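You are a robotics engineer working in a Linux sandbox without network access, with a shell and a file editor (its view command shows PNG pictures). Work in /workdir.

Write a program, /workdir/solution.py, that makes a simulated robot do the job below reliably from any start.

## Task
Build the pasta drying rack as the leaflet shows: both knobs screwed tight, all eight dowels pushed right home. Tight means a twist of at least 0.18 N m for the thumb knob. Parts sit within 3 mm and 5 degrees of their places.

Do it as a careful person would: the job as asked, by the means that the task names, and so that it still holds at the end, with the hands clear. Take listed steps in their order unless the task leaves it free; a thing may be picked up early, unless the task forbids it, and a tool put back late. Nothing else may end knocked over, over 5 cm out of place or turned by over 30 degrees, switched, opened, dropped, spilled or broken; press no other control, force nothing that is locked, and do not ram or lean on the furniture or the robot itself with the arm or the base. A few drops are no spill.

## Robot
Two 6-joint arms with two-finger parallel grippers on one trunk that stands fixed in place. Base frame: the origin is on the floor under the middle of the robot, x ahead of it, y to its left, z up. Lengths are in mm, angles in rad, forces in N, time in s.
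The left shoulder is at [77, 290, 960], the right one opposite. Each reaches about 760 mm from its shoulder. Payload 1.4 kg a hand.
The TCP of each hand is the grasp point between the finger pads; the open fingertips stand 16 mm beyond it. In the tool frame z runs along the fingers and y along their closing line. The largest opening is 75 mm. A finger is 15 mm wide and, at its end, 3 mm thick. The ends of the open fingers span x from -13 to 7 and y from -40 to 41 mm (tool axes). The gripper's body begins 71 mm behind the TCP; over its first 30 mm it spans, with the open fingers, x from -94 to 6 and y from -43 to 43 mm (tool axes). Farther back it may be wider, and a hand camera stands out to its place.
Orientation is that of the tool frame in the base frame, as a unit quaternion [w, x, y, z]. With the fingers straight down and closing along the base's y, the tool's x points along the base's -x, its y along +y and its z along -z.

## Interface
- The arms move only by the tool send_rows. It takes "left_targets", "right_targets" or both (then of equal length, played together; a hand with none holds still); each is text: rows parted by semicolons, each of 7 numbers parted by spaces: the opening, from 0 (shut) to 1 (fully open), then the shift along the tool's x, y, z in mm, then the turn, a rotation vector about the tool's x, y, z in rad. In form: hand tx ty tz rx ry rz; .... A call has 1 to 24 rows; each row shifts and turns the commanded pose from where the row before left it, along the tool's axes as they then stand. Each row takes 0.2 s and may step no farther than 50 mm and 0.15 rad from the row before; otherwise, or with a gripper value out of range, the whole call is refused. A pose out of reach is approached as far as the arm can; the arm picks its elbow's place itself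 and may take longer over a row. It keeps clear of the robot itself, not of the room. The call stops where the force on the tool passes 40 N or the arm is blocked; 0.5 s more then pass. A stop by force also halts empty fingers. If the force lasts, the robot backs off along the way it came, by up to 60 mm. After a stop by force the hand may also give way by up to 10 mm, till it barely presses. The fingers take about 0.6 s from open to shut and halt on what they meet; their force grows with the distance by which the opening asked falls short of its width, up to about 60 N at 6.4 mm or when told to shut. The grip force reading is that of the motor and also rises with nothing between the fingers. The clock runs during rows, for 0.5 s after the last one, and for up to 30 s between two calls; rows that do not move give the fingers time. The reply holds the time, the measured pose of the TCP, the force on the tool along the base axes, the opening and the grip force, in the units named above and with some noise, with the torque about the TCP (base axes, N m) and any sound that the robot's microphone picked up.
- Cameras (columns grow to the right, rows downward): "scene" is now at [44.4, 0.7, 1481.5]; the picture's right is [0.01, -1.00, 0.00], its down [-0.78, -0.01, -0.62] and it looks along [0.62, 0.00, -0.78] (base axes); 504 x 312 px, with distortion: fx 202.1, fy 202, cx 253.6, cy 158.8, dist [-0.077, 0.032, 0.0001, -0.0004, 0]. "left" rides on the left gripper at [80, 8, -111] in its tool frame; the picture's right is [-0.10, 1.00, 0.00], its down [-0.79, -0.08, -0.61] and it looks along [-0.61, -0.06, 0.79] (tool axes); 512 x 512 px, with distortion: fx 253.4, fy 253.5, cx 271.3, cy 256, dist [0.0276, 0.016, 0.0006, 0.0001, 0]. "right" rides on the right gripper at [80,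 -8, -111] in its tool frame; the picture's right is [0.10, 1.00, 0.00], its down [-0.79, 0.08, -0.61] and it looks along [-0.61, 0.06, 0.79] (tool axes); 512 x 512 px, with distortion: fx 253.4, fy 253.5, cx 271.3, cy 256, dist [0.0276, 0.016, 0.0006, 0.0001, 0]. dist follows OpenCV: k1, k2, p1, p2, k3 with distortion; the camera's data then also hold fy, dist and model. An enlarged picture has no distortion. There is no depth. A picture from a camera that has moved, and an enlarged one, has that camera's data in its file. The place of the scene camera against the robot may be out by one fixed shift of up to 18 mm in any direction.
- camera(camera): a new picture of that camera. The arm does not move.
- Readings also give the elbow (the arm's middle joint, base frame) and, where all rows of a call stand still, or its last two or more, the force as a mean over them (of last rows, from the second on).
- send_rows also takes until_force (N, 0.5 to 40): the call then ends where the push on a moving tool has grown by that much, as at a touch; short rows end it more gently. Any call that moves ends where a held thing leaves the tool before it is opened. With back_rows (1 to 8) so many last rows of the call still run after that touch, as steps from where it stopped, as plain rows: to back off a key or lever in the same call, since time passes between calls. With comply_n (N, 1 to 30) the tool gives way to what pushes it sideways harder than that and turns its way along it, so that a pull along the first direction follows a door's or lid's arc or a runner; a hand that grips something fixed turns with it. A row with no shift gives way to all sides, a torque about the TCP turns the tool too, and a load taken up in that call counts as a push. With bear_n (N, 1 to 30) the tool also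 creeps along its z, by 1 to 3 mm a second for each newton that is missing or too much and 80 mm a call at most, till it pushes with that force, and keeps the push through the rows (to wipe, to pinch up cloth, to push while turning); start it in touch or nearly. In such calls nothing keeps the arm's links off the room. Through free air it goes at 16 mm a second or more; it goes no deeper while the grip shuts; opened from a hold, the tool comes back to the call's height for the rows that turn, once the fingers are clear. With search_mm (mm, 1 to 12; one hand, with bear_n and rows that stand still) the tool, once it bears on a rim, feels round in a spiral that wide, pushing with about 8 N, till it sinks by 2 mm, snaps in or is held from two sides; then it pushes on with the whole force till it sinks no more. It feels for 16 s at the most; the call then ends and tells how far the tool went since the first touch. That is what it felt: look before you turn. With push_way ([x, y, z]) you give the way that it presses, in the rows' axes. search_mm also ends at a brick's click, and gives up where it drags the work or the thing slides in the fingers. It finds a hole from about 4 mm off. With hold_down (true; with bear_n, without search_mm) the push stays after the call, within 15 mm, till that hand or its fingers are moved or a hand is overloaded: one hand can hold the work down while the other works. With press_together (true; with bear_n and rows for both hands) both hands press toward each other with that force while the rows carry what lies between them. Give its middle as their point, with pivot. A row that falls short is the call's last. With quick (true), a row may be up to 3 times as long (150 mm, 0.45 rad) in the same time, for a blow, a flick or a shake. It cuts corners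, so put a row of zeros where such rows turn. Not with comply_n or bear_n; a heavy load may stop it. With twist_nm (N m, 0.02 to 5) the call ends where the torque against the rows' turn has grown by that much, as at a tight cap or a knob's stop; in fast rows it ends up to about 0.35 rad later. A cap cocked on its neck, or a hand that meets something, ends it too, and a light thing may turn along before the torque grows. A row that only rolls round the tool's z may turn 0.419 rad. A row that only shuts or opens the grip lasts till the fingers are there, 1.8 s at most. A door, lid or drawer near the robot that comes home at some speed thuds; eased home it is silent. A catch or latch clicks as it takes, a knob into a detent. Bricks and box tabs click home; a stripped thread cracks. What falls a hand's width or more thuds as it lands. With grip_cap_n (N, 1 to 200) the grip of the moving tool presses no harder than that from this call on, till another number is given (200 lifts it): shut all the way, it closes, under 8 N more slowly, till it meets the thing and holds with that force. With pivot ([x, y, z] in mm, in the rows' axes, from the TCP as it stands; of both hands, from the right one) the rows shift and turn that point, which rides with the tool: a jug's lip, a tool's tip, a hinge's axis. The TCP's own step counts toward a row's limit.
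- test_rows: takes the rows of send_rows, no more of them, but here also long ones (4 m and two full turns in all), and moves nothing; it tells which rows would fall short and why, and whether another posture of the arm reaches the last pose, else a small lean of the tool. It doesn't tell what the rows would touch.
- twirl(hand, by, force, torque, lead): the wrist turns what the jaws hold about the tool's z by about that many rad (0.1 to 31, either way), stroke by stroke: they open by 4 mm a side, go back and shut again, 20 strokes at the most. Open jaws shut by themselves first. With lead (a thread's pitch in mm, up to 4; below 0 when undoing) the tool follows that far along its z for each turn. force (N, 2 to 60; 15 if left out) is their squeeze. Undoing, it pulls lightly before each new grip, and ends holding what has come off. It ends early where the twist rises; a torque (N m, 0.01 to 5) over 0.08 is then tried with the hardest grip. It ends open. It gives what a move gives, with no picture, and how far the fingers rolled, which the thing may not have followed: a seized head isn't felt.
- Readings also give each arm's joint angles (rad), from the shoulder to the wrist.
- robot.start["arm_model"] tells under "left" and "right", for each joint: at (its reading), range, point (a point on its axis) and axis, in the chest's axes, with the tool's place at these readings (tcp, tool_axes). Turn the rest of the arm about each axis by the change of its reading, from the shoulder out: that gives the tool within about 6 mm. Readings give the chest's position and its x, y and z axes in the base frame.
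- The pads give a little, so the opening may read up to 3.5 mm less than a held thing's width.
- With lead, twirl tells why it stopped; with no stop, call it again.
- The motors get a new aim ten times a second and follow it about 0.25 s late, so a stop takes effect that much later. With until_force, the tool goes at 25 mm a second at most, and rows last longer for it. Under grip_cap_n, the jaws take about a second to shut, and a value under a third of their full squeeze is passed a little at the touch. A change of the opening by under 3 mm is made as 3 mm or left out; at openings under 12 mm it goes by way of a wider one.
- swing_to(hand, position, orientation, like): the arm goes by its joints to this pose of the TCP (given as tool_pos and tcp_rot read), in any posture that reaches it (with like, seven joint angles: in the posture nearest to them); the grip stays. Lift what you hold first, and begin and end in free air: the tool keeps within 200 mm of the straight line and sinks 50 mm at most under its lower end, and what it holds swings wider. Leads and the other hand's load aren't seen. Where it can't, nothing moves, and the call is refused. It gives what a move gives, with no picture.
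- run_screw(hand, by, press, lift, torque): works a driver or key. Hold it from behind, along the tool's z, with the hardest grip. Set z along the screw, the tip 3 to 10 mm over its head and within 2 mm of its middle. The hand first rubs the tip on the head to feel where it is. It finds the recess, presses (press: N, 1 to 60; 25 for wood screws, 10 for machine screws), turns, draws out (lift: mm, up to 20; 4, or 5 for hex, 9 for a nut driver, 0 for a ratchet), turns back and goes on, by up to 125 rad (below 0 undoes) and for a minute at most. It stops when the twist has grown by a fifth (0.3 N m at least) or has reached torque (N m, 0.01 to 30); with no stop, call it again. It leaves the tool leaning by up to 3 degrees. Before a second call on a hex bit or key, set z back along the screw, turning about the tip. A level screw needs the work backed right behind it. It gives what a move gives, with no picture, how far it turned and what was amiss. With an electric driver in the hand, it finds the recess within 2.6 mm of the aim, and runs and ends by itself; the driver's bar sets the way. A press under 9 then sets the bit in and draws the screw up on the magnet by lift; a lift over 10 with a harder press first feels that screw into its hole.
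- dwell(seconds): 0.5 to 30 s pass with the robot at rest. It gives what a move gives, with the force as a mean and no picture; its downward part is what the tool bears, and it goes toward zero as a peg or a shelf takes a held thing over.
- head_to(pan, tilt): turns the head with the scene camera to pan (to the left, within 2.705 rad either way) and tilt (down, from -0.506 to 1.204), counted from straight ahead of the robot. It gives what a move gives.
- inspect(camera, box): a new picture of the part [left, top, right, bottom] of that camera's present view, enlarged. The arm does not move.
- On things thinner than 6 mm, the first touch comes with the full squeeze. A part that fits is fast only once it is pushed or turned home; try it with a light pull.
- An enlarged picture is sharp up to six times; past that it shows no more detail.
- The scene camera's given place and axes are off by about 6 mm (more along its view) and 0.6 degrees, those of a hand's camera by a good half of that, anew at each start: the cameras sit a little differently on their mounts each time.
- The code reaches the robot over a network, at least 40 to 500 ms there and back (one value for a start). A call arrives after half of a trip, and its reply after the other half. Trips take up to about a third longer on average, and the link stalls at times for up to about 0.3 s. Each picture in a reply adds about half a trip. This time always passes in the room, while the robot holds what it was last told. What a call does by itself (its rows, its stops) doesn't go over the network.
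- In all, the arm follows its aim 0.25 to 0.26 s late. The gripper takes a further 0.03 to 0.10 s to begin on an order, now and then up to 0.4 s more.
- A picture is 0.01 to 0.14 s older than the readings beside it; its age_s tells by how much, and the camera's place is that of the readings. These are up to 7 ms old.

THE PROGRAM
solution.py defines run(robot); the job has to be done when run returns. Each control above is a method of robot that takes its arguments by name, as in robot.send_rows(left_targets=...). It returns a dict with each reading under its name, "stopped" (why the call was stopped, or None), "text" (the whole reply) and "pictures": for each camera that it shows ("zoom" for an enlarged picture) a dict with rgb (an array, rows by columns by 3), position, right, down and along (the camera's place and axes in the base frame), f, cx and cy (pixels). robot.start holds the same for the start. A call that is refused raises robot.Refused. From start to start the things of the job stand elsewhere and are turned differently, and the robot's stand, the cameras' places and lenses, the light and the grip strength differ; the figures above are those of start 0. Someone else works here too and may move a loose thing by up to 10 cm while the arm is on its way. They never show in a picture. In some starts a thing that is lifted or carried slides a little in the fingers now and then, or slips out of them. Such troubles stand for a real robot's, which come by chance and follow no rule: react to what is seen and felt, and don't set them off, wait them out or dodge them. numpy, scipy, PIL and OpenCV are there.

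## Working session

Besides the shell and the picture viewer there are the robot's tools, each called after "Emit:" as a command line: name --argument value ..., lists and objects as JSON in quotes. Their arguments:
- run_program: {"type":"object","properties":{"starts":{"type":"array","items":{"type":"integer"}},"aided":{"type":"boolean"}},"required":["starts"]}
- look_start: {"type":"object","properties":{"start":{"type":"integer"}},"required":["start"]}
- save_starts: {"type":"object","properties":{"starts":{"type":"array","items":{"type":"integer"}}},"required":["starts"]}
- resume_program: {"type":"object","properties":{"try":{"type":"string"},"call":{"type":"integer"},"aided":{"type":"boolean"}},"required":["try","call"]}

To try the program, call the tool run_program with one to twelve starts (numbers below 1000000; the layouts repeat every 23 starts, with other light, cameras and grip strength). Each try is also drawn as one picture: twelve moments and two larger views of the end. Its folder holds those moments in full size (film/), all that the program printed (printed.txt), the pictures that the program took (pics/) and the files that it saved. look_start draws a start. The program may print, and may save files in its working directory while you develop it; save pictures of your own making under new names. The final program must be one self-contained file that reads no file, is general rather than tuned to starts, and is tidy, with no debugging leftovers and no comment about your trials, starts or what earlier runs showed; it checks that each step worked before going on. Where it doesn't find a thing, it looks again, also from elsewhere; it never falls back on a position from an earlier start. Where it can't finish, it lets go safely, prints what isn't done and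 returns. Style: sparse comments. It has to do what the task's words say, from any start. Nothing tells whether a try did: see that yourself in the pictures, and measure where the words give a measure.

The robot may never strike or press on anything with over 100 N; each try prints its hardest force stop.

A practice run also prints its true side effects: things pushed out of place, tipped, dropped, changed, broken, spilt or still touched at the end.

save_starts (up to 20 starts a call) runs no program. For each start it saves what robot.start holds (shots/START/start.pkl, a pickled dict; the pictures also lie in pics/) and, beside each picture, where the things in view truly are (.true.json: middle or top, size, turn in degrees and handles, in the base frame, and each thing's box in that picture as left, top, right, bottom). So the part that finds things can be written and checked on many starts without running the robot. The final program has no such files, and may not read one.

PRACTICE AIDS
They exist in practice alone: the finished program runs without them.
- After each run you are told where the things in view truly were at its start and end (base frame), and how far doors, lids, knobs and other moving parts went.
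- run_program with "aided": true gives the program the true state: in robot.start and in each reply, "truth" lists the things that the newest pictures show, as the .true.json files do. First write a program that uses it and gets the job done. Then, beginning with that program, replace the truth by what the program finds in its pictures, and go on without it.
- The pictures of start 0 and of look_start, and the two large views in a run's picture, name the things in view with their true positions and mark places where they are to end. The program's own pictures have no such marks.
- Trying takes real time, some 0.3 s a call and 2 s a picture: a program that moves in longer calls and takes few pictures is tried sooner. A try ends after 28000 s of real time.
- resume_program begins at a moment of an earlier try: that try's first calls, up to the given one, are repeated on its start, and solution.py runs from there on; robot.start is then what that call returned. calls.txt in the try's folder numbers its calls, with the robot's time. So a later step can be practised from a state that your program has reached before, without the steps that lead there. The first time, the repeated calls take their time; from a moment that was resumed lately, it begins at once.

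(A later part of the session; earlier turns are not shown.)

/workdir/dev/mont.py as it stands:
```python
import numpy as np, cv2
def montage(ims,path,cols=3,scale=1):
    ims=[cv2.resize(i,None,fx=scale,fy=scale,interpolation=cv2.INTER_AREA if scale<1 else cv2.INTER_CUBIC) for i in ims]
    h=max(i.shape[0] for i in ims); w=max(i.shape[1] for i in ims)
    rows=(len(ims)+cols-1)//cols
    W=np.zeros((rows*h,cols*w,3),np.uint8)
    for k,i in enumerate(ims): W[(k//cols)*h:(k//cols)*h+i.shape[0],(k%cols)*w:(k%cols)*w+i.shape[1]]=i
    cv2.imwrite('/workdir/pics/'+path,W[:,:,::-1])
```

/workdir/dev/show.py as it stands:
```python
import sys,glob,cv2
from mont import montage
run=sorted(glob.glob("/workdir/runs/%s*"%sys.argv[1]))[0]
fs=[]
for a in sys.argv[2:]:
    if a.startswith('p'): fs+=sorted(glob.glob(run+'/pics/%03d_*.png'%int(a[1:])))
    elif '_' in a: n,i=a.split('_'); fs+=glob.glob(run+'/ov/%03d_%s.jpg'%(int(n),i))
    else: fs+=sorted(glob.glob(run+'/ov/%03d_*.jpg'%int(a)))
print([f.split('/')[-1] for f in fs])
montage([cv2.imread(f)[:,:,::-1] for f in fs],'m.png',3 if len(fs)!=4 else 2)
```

View /workdir/pics/m.png

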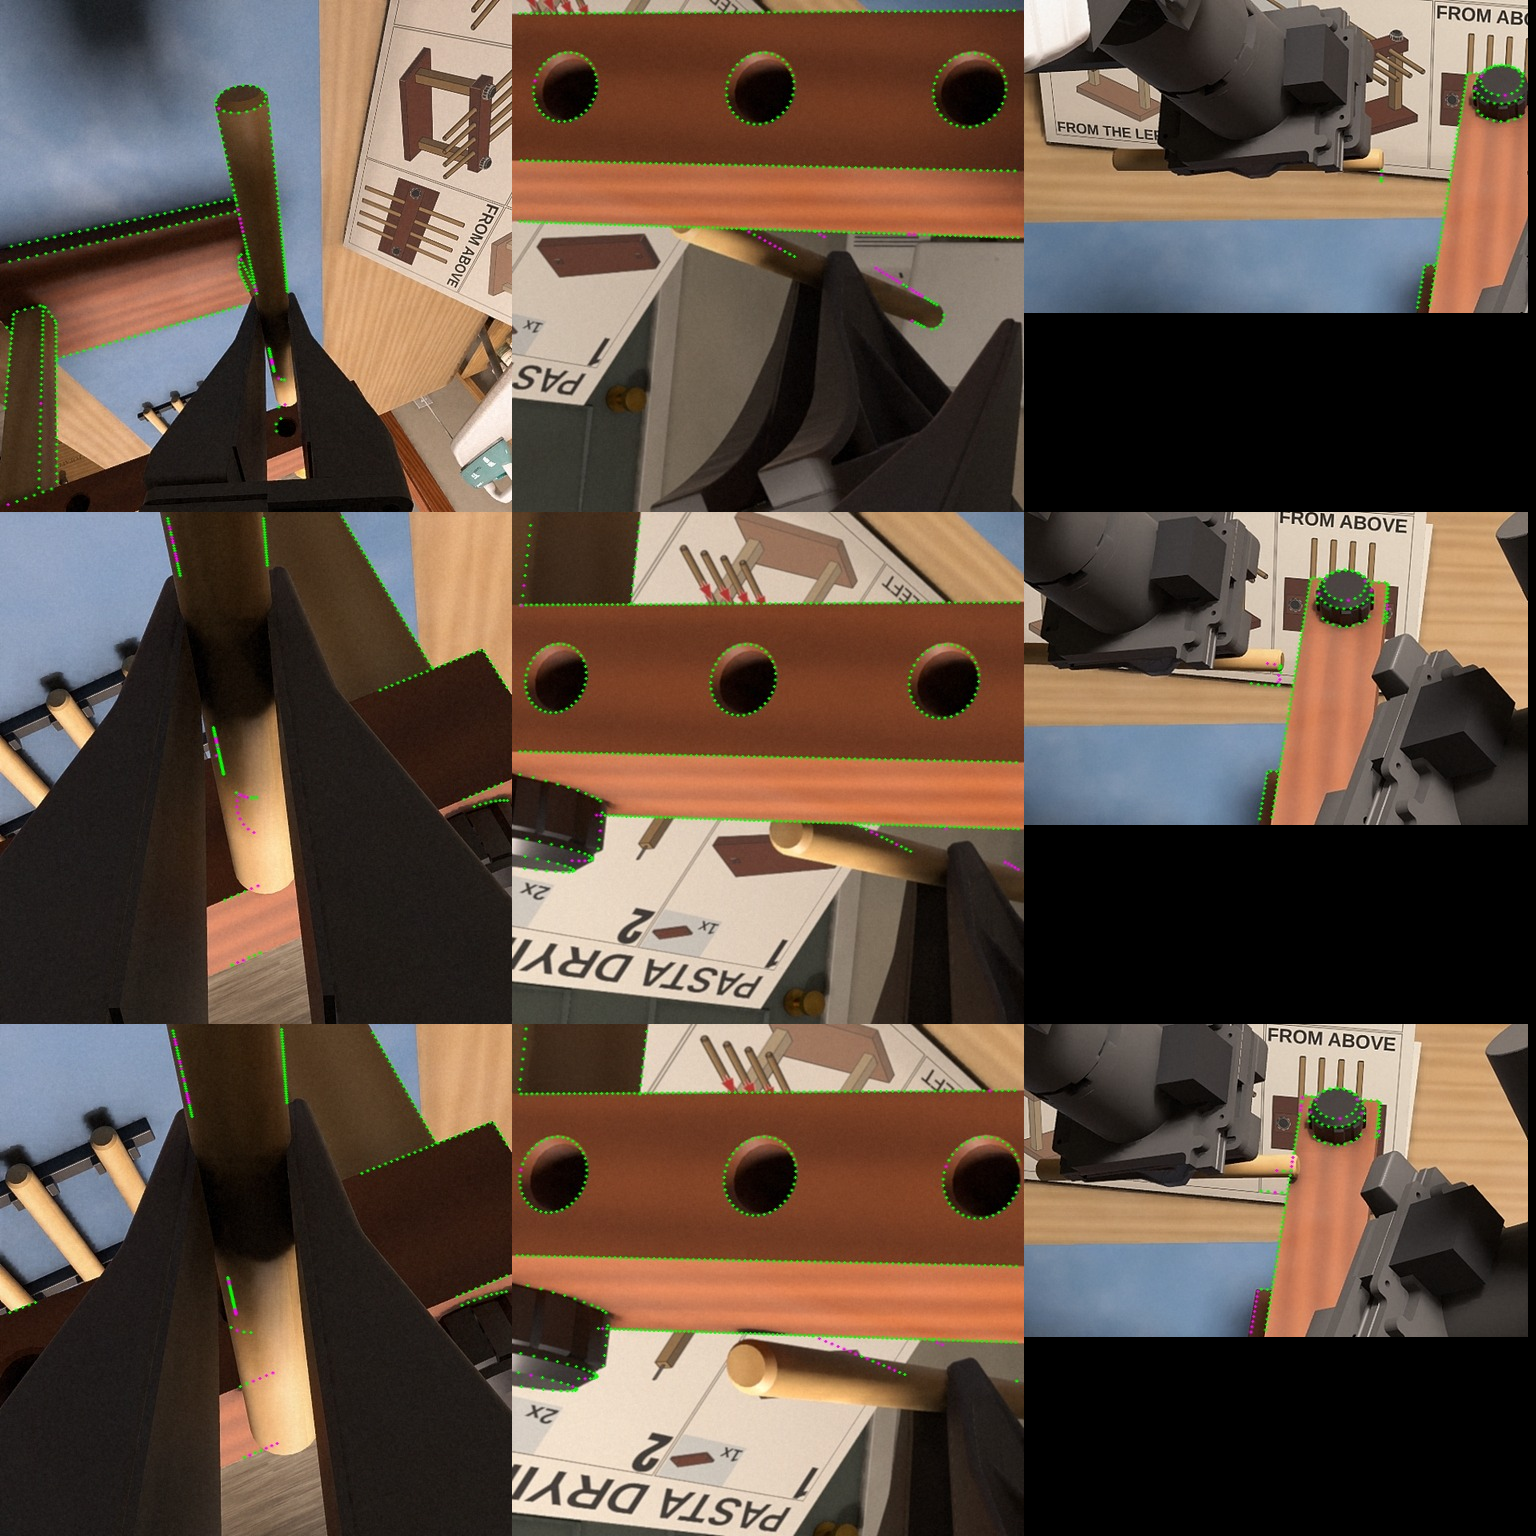

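```bash
cd /workdir/runs; awk '/STEP set_dowel/{n++} n>=8' 044_start12/log.txt | grep -v "F0 out" | cut -c1-170 | head -70; awk '/STEP set_dowel/{n++} n==6' 044_start1/log.txt | grep -v "F0 out" | cut -c1-170 | head -60
```

```text
STEP set_dowel [-63.0, -1] call 1021 t 1437 real 1273
   plan right dowel [ 322.91 -284.19  756.38] 54 1 6 0.08
  fit344 [1024] r2+s6 t=1444 (0.2s) s=0.9 bo:1.00/103 do:0.59/169
  fit345 [1024] r2+s6 t=1444 (0.2s) s=1.3 bo:1.00/103 do:0.60/175
   at take:72 < bring:39 < set_dowel:266 < step:88 call 1024
TROUBLE the dowel is not where it was
STEP recover [] call 1024 t 1444 real 1277
  fit346 [1031] s2+s2+s2 t=1454 (0.4s) s=2.5 fo:1.00/148 be:0.97/152 po:1.00/47 do:0.92/73 do:0.83/74 do:0.69/68 do:0.94/72 do:0.97/72 kn:0.91/49
  fit347 [1031] s2+s2+s2 t=1454 (0.4s) s=2.5 fo:1.00/124 be:0.97/152 po:1.00/47 do:0.91/73 do:0.86/74 do:0.65/68 do:0.93/72 do:0.97/72 kn:0.89/49
  fit348 [1031] s2+s2+s2 t=1454 (0.1s) s=0.7 do:0.91/58
  fit349 [1031] s2+s2+s2 t=1454 (0.1s) s=0.3 do:0.94/58
STEP set_dowel [-63.0, -1] call 1031 t 1454 real 1283
   plan right dowel [ 323.44 -284.26  756.39] 18 1 6 0.08
  fit350 [1034] r2+s6 t=1459 (0.2s) s=0.7 bo:1.00/104 do:0.60/169
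  fit351 [1034] r2+s6 t=1459 (0.2s) s=3.1 bo:0.55/104 do:0.76/173
   at take:72 < bring:39 < set_dowel:266 < step:88 call 1034
TROUBLE the dowel is not where it was
STEP recover [] call 1034 t 1459 real 1286
  fit352 [1039] s2+s2+s2 t=1465 (0.4s) s=2.0 fo:1.00/148 be:0.98/152 po:1.00/47 do:0.92/73 do:0.97/74 do:0.67/68 do:0.91/72 do:0.99/72 kn:0.87/49
  fit353 [1039] s2+s2+s2 t=1465 (0.5s) s=1.9 fo:1.00/124 be:0.98/152 po:1.00/47 do:0.92/73 do:0.99/74 do:0.66/68 do:0.93/72 do:0.97/72 kn:0.87/49
  fit354 [1039] s2+s2+s2 t=1465 (0.1s) s=0.6 do:0.93/58
  fit355 [1039] s2+s2+s2 t=1465 (0.1s) s=0.3 do:0.91/58
STEP set_dowel [-63.0, -1] call 1039 t 1465 real 1290
   plan right dowel [ 323.43 -284.36  756.38] 18 1 6 0.08
  fit356 [1042] r2+s6 t=1471 (0.3s) s=0.6 bo:1.00/107 do:0.56/176
  fit357 [1042] r2+s6 t=1471 (0.3s) s=1.1 bo:1.00/107 do:0.59/176
   at take:72 < bring:39 < set_dowel:266 < step:88 call 1042
TROUBLE the dowel is not where it was
STEP recover [] call 1042 t 1471 real 1294
  fit358 [1047] s2+s2+s2 t=1477 (0.4s) s=1.5 fo:0.99/148 be:0.97/152 po:1.00/49 do:0.92/73 do:0.97/74 do:0.72/68 do:0.95/72 do:0.99/72 kn:0.91/50
  fit359 [1047] s2+s2+s2 t=1477 (0.4s) s=1.6 fo:1.00/124 be:0.97/152 po:1.00/49 do:0.92/73 do:0.99/74 do:0.69/68 do:0.94/72 do:0.97/72 kn:0.91/50
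  fit360 [1047] s2+s2+s2 t=1477 (0.1s) s=3.2 do:0.88/58
  fit361 [1047] s2+s2+s2 t=1477 (0.1s) s=0.7 do:0.91/58
STEP set_dowel [-63.0, -1] call 1047 t 1477 real 1299
   plan right dowel [ 323.39 -284.48  755.75] 18 1 6 0.08
  fit362 [1050] r2+s6 t=1483 (0.2s) s=0.8 bo:1.00/106 do:0.57/174
  fit363 [1050] r2+s6 t=1483 (0.3s) s=1.3 bo:1.00/106 do:0.67/175
  fit364 [1058] r2+s5 t=1494 (0.4s) s=3.4 do:0.56/73 fo:0.99/142 be:0.98/100 po:0.96/51 po:0.84/48 do:0.89/68 do:0.84/69 do:0.94/12 kn:0.97/27
  fit365 [1058] r2+s5 t=1494 (0.4s) s=2.8 do:0.51/70 fo:0.97/143 be:0.98/101 po:0.97/51 po:0.75/49 do:0.89/68 do:0.91/69 do:1.00/12 kn:0.98/28
  fit366 [1058] r2+s5 t=1494 (0.4s) s=2.2 do:0.87/69 fo:0.99/140 be:0.98/99 po:0.97/51 po:0.75/49 do:0.88/69 do:0.92/69 do:0.95/13 kn:0.98/28
   look dist 43.6 aside [ 3.9 -0.2 -4.9] doubt 0.93 in hand [-3.6 -0.   6.2] [  -0.3 -163.5    0.3]
  fit367 [1060] r4+s6 t=1494 (0.3s) s=2.2 do:0.87/15 fo:0.99/64 be:1.00/118 po:0.97/41 do:1.00/29 do:0.50/27 do:0.93/14 do:1.00/59 do:1.00/6 kn:0.99/68
  fit368 [1060] r4+s6 t=1494 (0.4s) s=1.6 do:0.98/15 fo:0.99/65 be:1.00/117 po:0.97/40 do:1.00/29 do:0.50/27 do:0.80/14 do:1.00/58 do:1.00/6 kn:0.97/68
   look dist 43.9 aside [ 3.9 -0.2 -5. ] doubt 0.62 in hand [-3.4  0.1  5.6] [  -0.4 -163.3    0.5]
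  fit369 [1069] r4+s6 t=1505 (0.4s) s=1.1 do:0.61/19 fo:1.00/53 be:1.00/119 po:0.96/43 do:0.97/33 do:0.47/33 do:0.78/17 do:1.00/36 do:1.00/2 kn:1.00/68
  fit370 [1069] r4+s6 t=1505 (0.3s) s=1.0 do:0.92/13 fo:1.00/54 be:1.00/119 po:0.95/43 do:0.97/33 do:0.47/33 do:0.83/17 do:1.00/36 do:1.00/2 kn:1.00/68
   look dist 28.6 aside [ 1.2 -0.1 -0.4] doubt 0.53 in hand [-3.3  0.1  5.5] [  -0.5 -163.2    0.5]
  fit371 [1083] r4+s6 t=1519 (0.4s) s=1.7 do:1.00/5 fo:1.00/50 be:0.99/91 po:0.88/27 do:1.00/39 do:0.47/37 do:0.90/19 do:1.00/24 kn:0.98/68
  fit372 [1083] r4+s6 t=1519 (0.3s) s=0.9 do:1.00/5 fo:1.00/50 be:0.99/104 po:0.87/27 do:1.00/39 do:0.47/37 do:0.90/19 do:1.00/24 kn:0.99/68
   look dist 14.5 aside [-0.1  0.   0.3] doubt 4.71 in hand [-3.5  0.1  4.7] [  -0.4 -163.1    0.5]
  [1089] F0.5 out -3.0 dist -3.1 aside [0.4 0.  1.4] ang [-0.1 -0.  -0.2] trim [ 0.9 -0.1 -1.9] [-0.2 -0.1 -0.2] F [-3.7 -4.3 -3.1] w 10.9
  fit373 [1092] r5+s6 t=1528 (0.7s) s=1.4 fo:1.00/49 be:0.99/113 po:0.96/29 do:1.00/43 do:0.49/42 do:0.87/23 do:0.96/24 kn:0.91/47
  fit374 [1092] r5+s6 t=1528 (0.4s) s=0.8 fo:1.00/50 be:0.98/114 po:1.00/29 do:1.00/43 do:0.49/42 do:0.87/23 do:0.97/24 kn:0.98/47
   look dist -3.3 aside [0.1 0.  1.6] doubt 4.70 in hand [-3.5  0.1  4.6] [  -0.4 -163.1    0.5]
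  fit375 [1097] r2+s6 t=1533 (1.2s) s=2.2 fo:0.99/150 be:0.96/193 po:0.99/51 po:0.95/68 do:0.09/16 do:1.00/3 do:0.53/12 do:0.83/5 do:0.93/89 do:0.36/87 do:0.95/64 do:1.00
  fit376 [1097] r2+s6 t=1533 (0.7s) s=2.3 fo:0.99/150 be:0.97/195 po:0.97/51 po:0.95/68 do:0.51/16 do:1.00/3 do:0.67/12 do:0.83/5 do:0.95/88 do:0.45/87 do:0.96/64 do:1.00
   standing out -1.33
FINISHED call 1099 t 1540.8
STEP set_dowel [21.0, -1] call 995 t 1307 real 1180
   plan right dowel [ 429.89 -191.26  763.82] 53 0 3 0.14
  fit299 [998] r2+s5 t=1312 (0.6s) s=1.3 bo:1.00/89 do:0.94/119 do:0.95/79 do:0.92/126
  fit300 [998] r2+s5 t=1312 (0.6s) s=1.4 bo:1.00/89 do:0.94/119 do:0.95/79 do:0.94/126
  fit301 [1007] l4+r1+s6 t=1322 (0.4s) s=1.8 do:0.90/79 fo:1.00/99 be:0.98/166 po:0.94/47 po:0.91/38 do:0.62/97 kn:0.67/32
  fit302 [1007] l4+r1+s6 t=1322 (0.4s) s=1.5 do:0.90/78 fo:0.99/99 be:0.98/166 po:0.94/47 po:0.93/37 do:0.62/97 kn:0.69/32
  fit303 [1007] l4+r1+s6 t=1322 (0.4s) s=1.4 do:0.90/77 fo:0.99/99 be:0.98/166 po:0.96/47 po:0.93/36 do:0.62/97 kn:0.65/32
   look dist 49.3 aside [ 2.4 -0.1 -0. ] doubt 0.74 in hand [4.1 0.  5.3] [   0.2 -165.2   -0.2]
  fit304 [1010] l4+r4+s6 t=1322 (0.5s) s=2.2 do:0.95/21 fo:1.00/19 be:0.99/300 po:0.69/23 do:1.00/11 do:0.52/39 do:0.90/33 do:0.79/19 do:0.59/85 kn:0.61/12 kn:0.83/19
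  fit305 [1010] l4+r4+s6 t=1322 (0.4s) s=2.0 do:1.00/22 fo:1.00/19 be:0.99/301 po:0.72/23 do:1.00/11 do:0.52/39 do:0.90/33 do:0.79/19 do:0.57/85 kn:0.45/12 kn:0.74/18
   look dist 49.2 aside [ 2.6 -0.1 -0.4] doubt 0.50 in hand [4.  0.  5.1] [   0.2 -165.5   -0.2]
  fit306 [1020] l5+r4+s6 t=1333 (0.8s) s=2.0 do:0.94/25 fo:1.00/9 be:0.97/260 po:0.44/15 do:0.62/4 do:0.61/43 do:0.89/34 do:0.92/13 do:0.64/86 kn:0.87/7 kn:0.83/8
  fit307 [1020] l5+r4+s6 t=1333 (0.8s) s=2.0 do:0.92/21 fo:1.00/8 be:0.98/261 po:0.36/17 do:0.62/4 do:0.63/43 do:0.89/34 do:0.92/13 do:0.64/86 kn:0.74/7 kn:0.74/8
   look dist 29.4 aside [-1.   0.  -1.7] doubt 0.50 in hand [4.  0.1 5.1] [   0.1 -165.6   -0.2]
  fit308 [1036] l5+r4+s6 t=1347 (0.7s) s=2.1 do:0.96/22 fo:1.00/5 be:0.23/253 po:0.16/20 do:0.25/3 do:0.71/44 do:0.94/30 do:0.20/15 do:0.80/88 kn:0.71/6
  fit309 [1036] l5+r4+s6 t=1347 (1.2s) s=3.1 do:0.97/26 fo:1.00/5 be:0.97/252 po:0.18/24 do:0.75/40 do:0.93/25 do:0.29/14 do:0.49/94 kn:0.69/8
   look dist 19.0 aside [ 1.5 -0.1 -1.8] doubt 2.64 in hand [3.9 0.  5.3] [   0.  -167.4   -0.3]
  fit310 [1056] l5+r4+s6 t=1367 (0.8s) s=2.4 do:0.91/23 fo:1.00/17 be:0.98/247 po:0.13/23 do:0.73/45 do:0.78/27 do:0.71/14 do:0.46/97 kn:0.51/7
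  fit311 [1056] l5+r4+s6 t=1367 (0.9s) s=1.8 do:0.90/22 fo:1.00/17 be:0.98/245 po:0.17/23 do:0.71/45 do:0.87/27 do:0.79/14 do:0.48/97 kn:0.58/6
   look dist 21.2 aside [-0.9  0.3  7.1] doubt 0.82 in hand [ 4.7 -0.   5.3] [  -0.2 -166.3   -0.2]
  fit312 [1075] l5+r4+s6 t=1384 (0.5s) s=5.1 do:0.93/20 fo:1.00/3 be:0.88/254 po:0.83/19 do:0.84/4 do:0.61/48 do:0.88/29 do:0.62/16 do:0.49/89 kn:0.80/4
  fit313 [1075] l5+r4+s6 t=1384 (0.5s) s=3.1 do:1.00/16 fo:1.00/3 be:0.97/254 po:0.85/19 do:0.84/4 do:0.63/48 do:0.88/29 do:0.62/16 do:0.46/87 kn:0.75/4
   look dist 11.0 aside [ 1.2 -0.1 -0.6] doubt 3.75 in hand [5.2 0.  8.3] [  -0.6 -168.7   -0.2]
  [1080] F0.5 out 4.6 dist 6.4 aside [ 1.4 -0.1 -1.2] ang [ 0.6 -0.1  0.2] trim [-0.9  0.  -0.6] [-0.1  0.1 -0.1] F [3.9 7.  2.9] w 10.8
  fit314 [1084] l5+r4+s6 t=1392 (1.5s) s=4.5 do:0.97/18 fo:0.00/10 be:0.98/235 po:0.32/22 do:0.81/41 do:0.82/22 do:0.20/15 do:0.25/95 kn:0.80/4
  fit315 [1084] l5+r4+s6 t=1392 (1.4s) s=2.0 do:1.00/19 fo:1.00/8 be:0.98/233 po:0.16/21 do:0.80/41 do:0.84/22 do:0.20/15 do:0.43/97 kn:0.81/4
   look dist 9.8 aside [ 1.4 -0.1 -1.7] doubt 4.55 in hand [5.2 0.1 9.6] [  -0.3 -170.7   -0.2]
  [1085] F0.5 out 6.8 dist 9.4 aside [ 1.9 -0.1 -1.5] ang [-1.  -0.2 -0.8] trim [-1.1  0.1  0.5] [-0.1  0.1 -0.1] F [-5.4 -9.8 -3.2] w 10.8
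  [1088] TEXT right lag [-0.4  8.3  0.1] [-0.4 -0.6 -0.6] q [ 0.9   0.66  1.15  0.72  1.99 -0.84] ['right hand out of reach, approached as far as the arm can: row 1 (row 
  [1089] TEXT right lag [-0.9  5.6  0.8] [ 0.2 -0.6 -0.3] q [ 0.9   0.66  1.15  0.72  1.99 -0.84] ['right hand out of reach, approached as far as the arm can: row 1 (row 
  [1089] F0.5 out 6.9 dist 8.9 aside [ 1.2 -0.1 -1.3] ang [-0.3 -0.6 -0.5] trim [-1.1  0.1  0.5] [-0.1  0.1 -0.1] F [-2.6 -4.7 -0.3] w 10.8
  fit316 [1093] l5+r4+s6 t=1404 (1.0s) s=1.4 do:0.98/18 fo:1.00/10 be:0.97/236 po:0.25/21 do:0.84/39 do:0.91/25 do:0.40/15 do:0.34/93 kn:0.97/4
  fit317 [1093] l5+r4+s6 t=1404 (0.8s) s=1.9 do:1.00/17 fo:1.00/10 be:0.97/237 po:0.26/22 do:0.79/40 do:0.90/24 do:0.73/14 do:0.47/94 kn:0.99/5
   look dist 8.9 aside [ 2.1 -0.2 -2.4] doubt 3.85 in hand [5.1 0.1 9.4] [  -0.1 -171.2   -0.2]
  [1094] TEXT right lag [-0.5  7.   2. ] [-1.  -0.6 -0.4] q [ 0.9   0.66  1.15  0.72  1.99 -0.84] ['right hand out of reach, approached as far as the arm can: row 1 (row 
  [1094] F0.5 out 5.9 dist 9.2 aside [ 2.1 -0.2 -2.3] ang [-1.5 -0.6 -0.6] trim [-1.6  0.1  1.5] [-0.1  0.1 -0.1] F [-2.5 -4.1 -0.8] w 10.8
  [1095] TEXT right lag [-0.6  7.   1.9] [-1.  -0.6 -0.4] q [ 0.9   0.66  1.15  0.72  1.99 -0.84] ['right hand out of reach, approached as far as the arm can: row 1 (row 
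  [1096] TEXT right lag [-0.1  6.7  1.5] [-1.6 -0.5 -0.8] q [ 0.9   0.66  1.15  0.72  1.99 -0.84] ['right hand out of reach, approached as far as the arm can: row 1 (row 
  [1097] TEXT right lag [-0.6  5.5  2.1] [-1.  -0.6 -0.4] q [ 0.9   0.66  1.15  0.72  1.99 -0.84] ['right hand out of reach, approached as far as the arm can: row 1 (row 
  [1097] F0.5 out 7.2 dist 9.1 aside [ 2.1 -0.2 -2.3] ang [-1.5 -0.6 -0.6] trim [-1.6  0.1  1.5] [-0.1  0.1 -0.1] F [-2.4 -3.8 -0.7] w 10.8
  fit318 [1101] l5+r4+s6 t=1412 (1.0s) s=1.6 do:0.98/15 fo:1.00/7 be:0.97/236 po:0.12/18 do:0.67/2 do:0.76/40 do:0.94/25 do:0.73/14 do:0.46/92 kn:0.84/5
  fit319 [1101] l5+r4+s6 t=1412 (0.9s) s=1.2 do:0.98/16 fo:1.00/7 be:0.97/236 po:0.16/17 do:0.67/2 do:0.75/41 do:0.92/25 do:0.73/15 do:0.46/92 kn:0.90/5
   look dist 8.7 aside [ 2.6 -0.2 -3. ] doubt 3.11 in hand [5.  0.1 9.3] [   0.  -171.8   -0.2]
  [1102] TEXT right lag [-1.1  7.4  2.7] [-1.3 -0.5 -0.7] q [ 0.9   0.66  1.15  0.72  1.99 -0.84] ['right hand out of reach, approached as far as the arm can: row 1 (row 
  [1102] F0.5 out 5.7 dist 9.2 aside [ 2.4 -0.2 -2.8] ang [-1.9 -0.5 -0.9] trim [-2.1  0.2  2.3] [-0.1  0.1 -0.1] F [-3.3 -3.5 -0.6] w 10.8
  [1103] TEXT right lag [-1.1  7.4  2.7] [-1.3 -0.5 -0.7] q [ 0.9   0.66  1.15  0.72  1.99 -0.84] ['right hand out of reach, approached as far as the arm can: row 1 (row 
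  [1104] TEXT right lag [-0.7  6.8  2.3] [-2.  -0.4 -1.1] q [ 0.9   0.66  1.15  0.72  1.99 -0.84] ['right hand out of reach, approached as far as the arm can: row 1 (row 
  [1105] TEXT right lag [-1.3  5.8  2.8] [-1.3 -0.5 -0.7] q [ 0.9   0.66  1.15  0.72  1.99 -0.84] ['right hand out of reach, approached as far as the arm can: row 1 (row 
  [1105] F0.5 out 7.1 dist 9.1 aside [ 2.2 -0.2 -2.8] ang [-1.9 -0.5 -0.9] trim [-2.1  0.2  2.3] [-0.1  0.1 -0.1] F [-2.1 -2.7 -1.4] w 10.8
  [1106] TEXT right lag [-1.   1.9  2.3] [-2.  -0.4 -1.1] q [ 0.9   0.66  1.15  0.72  1.99 -0.84] ['right hand out of reach, approached as far as the arm can: row 1 (row 
  fit320 [1109] l5+r4+s6 t=1419 (1.2s) s=1.5 do:0.98/16 fo:1.00/7 be:0.97/238 po:0.17/17 do:1.00/2 do:0.77/39 do:0.82/24 do:0.67/15 do:0.43/90 kn:0.57/4
  fit321 [1109] l5+r4+s6 t=1419 (1.2s) s=1.1 do:1.00/17 fo:1.00/7 be:0.98/238 po:0.13/16 do:1.00/2 do:0.79/40 do:0.85/25 do:0.60/15 do:0.43/90 kn:1.00/4
   look dist 8.8 aside [ 2.5 -0.2 -3.5] doubt 3.88 in hand [4.9 0.1 9.3] [   0.1 -172.3   -0.2]
  [1110] TEXT right lag [-1.8  7.   2.8] [-1.4 -0.4 -1. ] q [ 0.9   0.66  1.15  0.72  1.99 -0.84] ['right hand out of reach, approached as far as the arm can: row 1 (row 
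  [1110] F0.5 out 5.8 dist 9.0 aside [ 2.4 -0.2 -3.3] ang [-2.  -0.4 -1.3] trim [-2.3  0.2  2.9] [-0.1  0.1 -0.1] F [-2.1 -3.  -0.6] w 10.8
  [1111] TEXT right lag [-1.9  7.   2.7] [-1.4 -0.4 -1. ] q [ 0.9   0.66  1.15  0.72  1.99 -0.84] ['right hand out of reach, approached as far as the arm can: row 1 (row 
   at press_home:161 < set_dowel:269 < step:88 call 1111
TROUBLE the dowel would not go home
STEP recover [] call 1111 t 1424 real 1309
  [1122] TEXT right lag [-18.3   1.   26.7] [-1.8 -0.1 -1.5] q [-0.73 -0.02  1.85  1.09  1.28 -0.91] ["right joints allow a turn about the tool's z of: [3.142, -1.047]"]
```

```bash
cd /workdir/runs; grep -n "plan.*dowel\|sighting dowel\|TROUBLE\|HEARD" 044_start12/log.txt 044_start2/log.txt | cut -c1-150; cd ../dev; python3 show.py 044_start12 344 363 366
```

```text
044_start12/log.txt:15:   sighting dowel 0.99 1 True 0.91 60 [341.97 312.07 756.26]
044_start12/log.txt:17:   sighting dowel 0.99 1 True 0.91 62 [422.16 310.19 756.22]
044_start12/log.txt:19:   sighting dowel 0.98 1 True 0.82 64 [462.45 309.14 756.17]
044_start12/log.txt:21:   sighting dowel 0.98 1 True 0.91 59 [382.06 311.57 756.11]
044_start12/log.txt:24:   sighting dowel 0.97 2 False 0.91 58 [ 330.43 -296.11  747.9 ]
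044_start12/log.txt:26:   sighting dowel 0.97 1 True 0.91 59 [ 447.84 -296.93  755.87]
044_start12/log.txt:28:   sighting dowel 0.97 1 True 0.88 59 [ 407.84 -296.11  755.83]
044_start12/log.txt:30:   sighting dowel 0.96 1 True 0.86 57 [ 367.49 -295.03  755.78]
044_start12/log.txt:200:TROUBLE the beam slipped out of the fingers
044_start12/log.txt:532:   plan left dowel [337.39 323.03 764.41] 53 0 9 0.18
044_start12/log.txt:580:   plan left dowel [377.44 321.73 764.45] 53 0 8 0.17
044_start12/log.txt:628:   plan left dowel [417.41 320.3  764.45] 53 0 8 0.17
044_start12/log.txt:676:   plan left dowel [457.46 319.09 764.5 ] 53 0 8 0.16
044_start12/log.txt:725:   plan right dowel [ 360.17 -283.56  764.36] 53 0 5 0.17
044_start12/log.txt:795:   plan right dowel [ 400.16 -285.    764.26] 17 0 6 0.17
044_start12/log.txt:843:   plan right dowel [ 439.98 -285.33  764.43] 53 0 6 0.16
044_start12/log.txt:914:   plan right dowel [ 322.91 -284.19  756.38] 54 1 6 0.08
044_start12/log.txt:918:TROUBLE the dowel is not where it was
044_start12/log.txt:925:   plan right dowel [ 323.44 -284.26  756.39] 18 1 6 0.08
044_start12/log.txt:929:TROUBLE the dowel is not where it was
044_start12/log.txt:936:   plan right dowel [ 323.43 -284.36  756.38] 18 1 6 0.08
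044_start12/log.txt:940:TROUBLE the dowel is not where it was
044_start12/log.txt:947:   plan right dowel [ 323.39 -284.48  755.75] 18 1 6 0.08
044_start2/log.txt:15:   sighting dowel 0.99 1 True 0.91 58 [361.38 378.23 766.12]
044_start2/log.txt:17:   sighting dowel 0.99 1 True 0.89 59 [441.84 380.24 766.05]
044_start2/log.txt:19:   sighting dowel 0.98 1 True 0.92 61 [482.   381.55 766.06]
044_start2/log.txt:21:   sighting dowel 0.97 1 True 0.9 58 [401.46 379.32 766.02]
044_start2/log.txt:23:   sighting dowel 0.91 1 True 0.91 58 [ 499.97 -223.32  765.89]
044_start2/log.txt:25:   sighting dowel 0.9 1 True 0.89 58 [ 460.09 -224.93  765.76]
044_start2/log.txt:28:   sighting dowel 0.89 2 False 0.9 61 [ 383.56 -227.15  757.74]
044_start2/log.txt:31:   sighting dowel 0.83 2 False 0.93 61 [ 424.21 -228.1   757.63]
044_start2/log.txt:499:   plan left dowel [377.69 381.19 765.71] 53 0 10 0.17
044_start2/log.txt:548:   plan left dowel [417.96 381.63 765.43] 53 0 9 0.16
044_start2/log.txt:596:   plan left dowel [458.12 382.26 765.2 ] 17 0 8 0.16
044_start2/log.txt:645:   plan left dowel [498.24 382.61 765.01] 53 0 8 0.15
044_start2/log.txt:694:   plan right dowel [ 469.84 -222.66  765.  ] 53 0 4 0.14
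044_start2/log.txt:743:   plan right dowel [ 509.53 -221.13  764.88] 53 0 4 0.13
044_start2/log.txt:790:   plan right dowel [ 392.87 -223.54  756.94] 54 1 5 0.05
044_start2/log.txt:1021:TROUBLE the dowel would not go home
044_start2/log.txt:1036:   plan right dowel [ 265.36 -480.67  995.71] 0 0 6 0.19
044_start2/log.txt:1126:TROUBLE the dowel would not go home
044_start2/log.txt:1141:   plan right dowel [ 433.86 -224.43  756.88] 54 1 6 0.05
044_start2/log.txt:1145:TROUBLE the dowel is not where it was
044_start2/log.txt:1152:   plan right dowel [ 433.81 -224.27  756.86] 18 1 6 0.05
['344_0.jpg', '344_1.jpg', '363_0.jpg', '363_1.jpg', '366_0.jpg', '366_1.jpg']
```

View /workdir/pics/m.png

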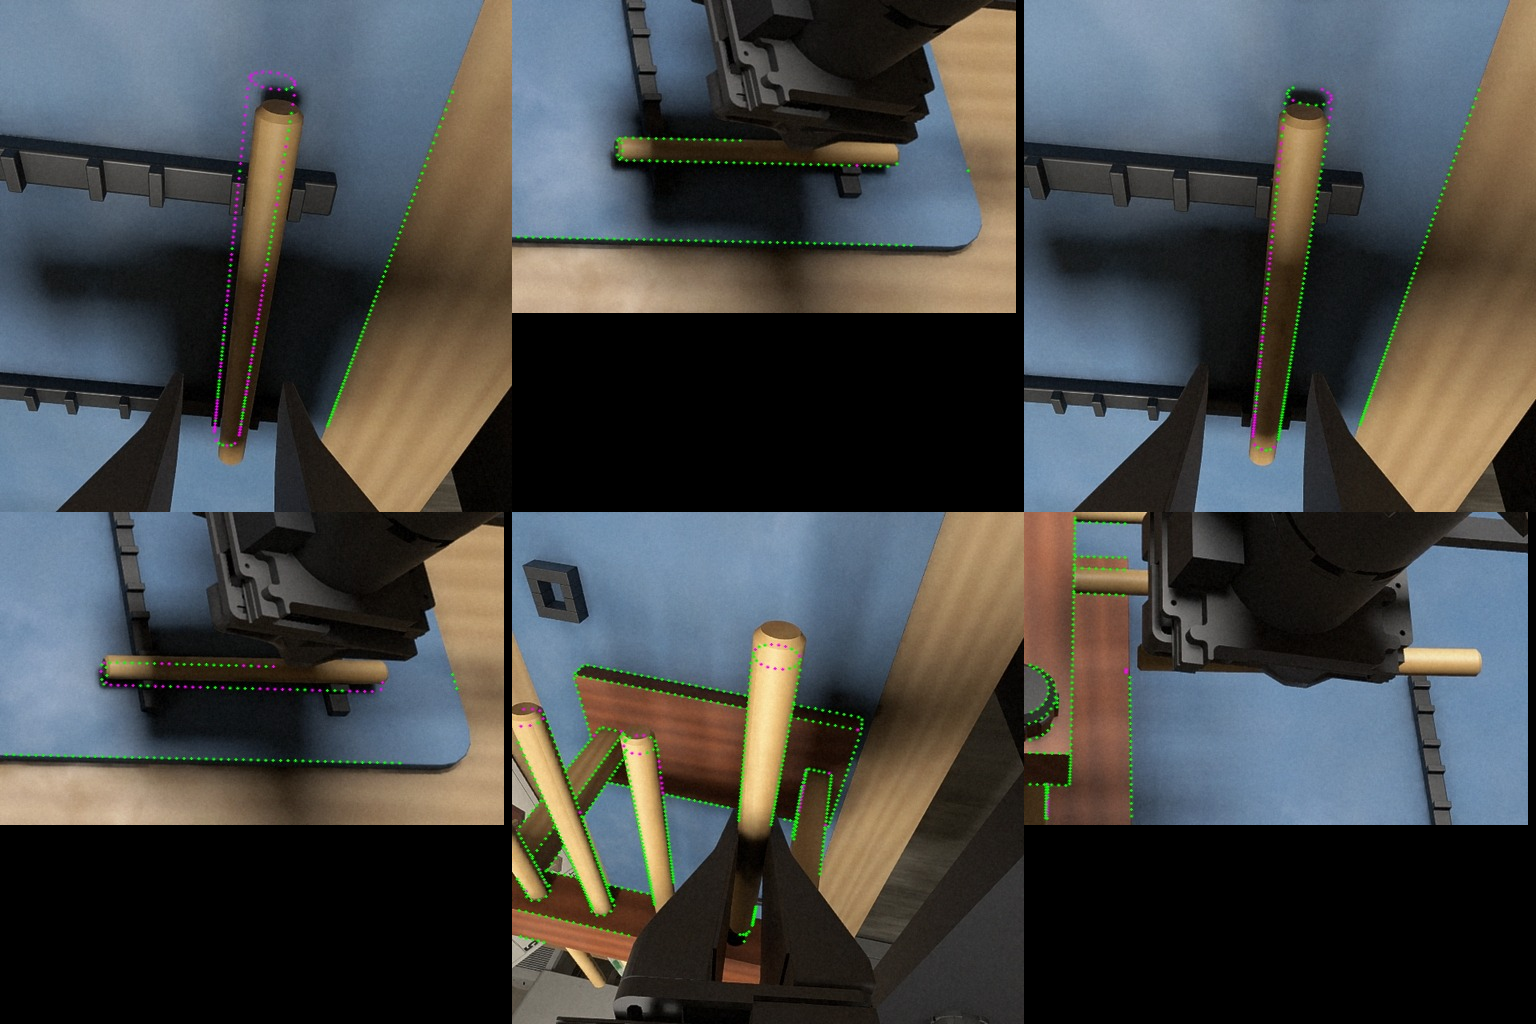

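```bash
cd /workdir/runs/044_start12; ls pics | tail -40 | grep png | tr '\n' ' '; python3 - <<'EOF'
import cv2,glob,sys
sys.path.insert(0,'/workdir/dev')
from mont import montage
fs=sorted(glob.glob('pics/*zoom*.png'))
import json
out=[]
for f in fs[-40:]:
    im=cv2.imread(f)
    if im.shape[0]==512: out.append(f)
print(out)
ims=[cv2.imread(f)[:,:,::-1] for f in out[-9:]]
montage(ims,'m.png',3)
EOF
```

```text
944_zoom.png 945_zoom.png 946_zoom.png 949_zoom.png 950_zoom.png 957_zoom.png 958_zoom.png 959_zoom.png 960_zoom.png 961_zoom.png 962_zoom.png 970_zoom.png 971_zoom.png 972_zoom.png 985_zoom.png 986_zoom.png 987_zoom.png 995_zoom.png 996_zoom.png 997_zoom.png ['pics/871_zoom.png', 'pics/878_zoom.png', 'pics/879_zoom.png', 'pics/881_zoom.png', 'pics/882_zoom.png', 'pics/892_zoom.png', 'pics/893_zoom.png', 'pics/907_zoom.png', 'pics/908_zoom.png', 'pics/928_zoom.png', 'pics/929_zoom.png', 'pics/938_zoom.png', 'pics/939_zoom.png', 'pics/944_zoom.png', 'pics/945_zoom.png', 'pics/949_zoom.png', 'pics/957_zoom.png', 'pics/958_zoom.png', 'pics/960_zoom.png', 'pics/961_zoom.png', 'pics/970_zoom.png', 'pics/971_zoom.png', 'pics/985_zoom.png', 'pics/986_zoom.png', 'pics/995_zoom.png', 'pics/996_zoom.png']
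```

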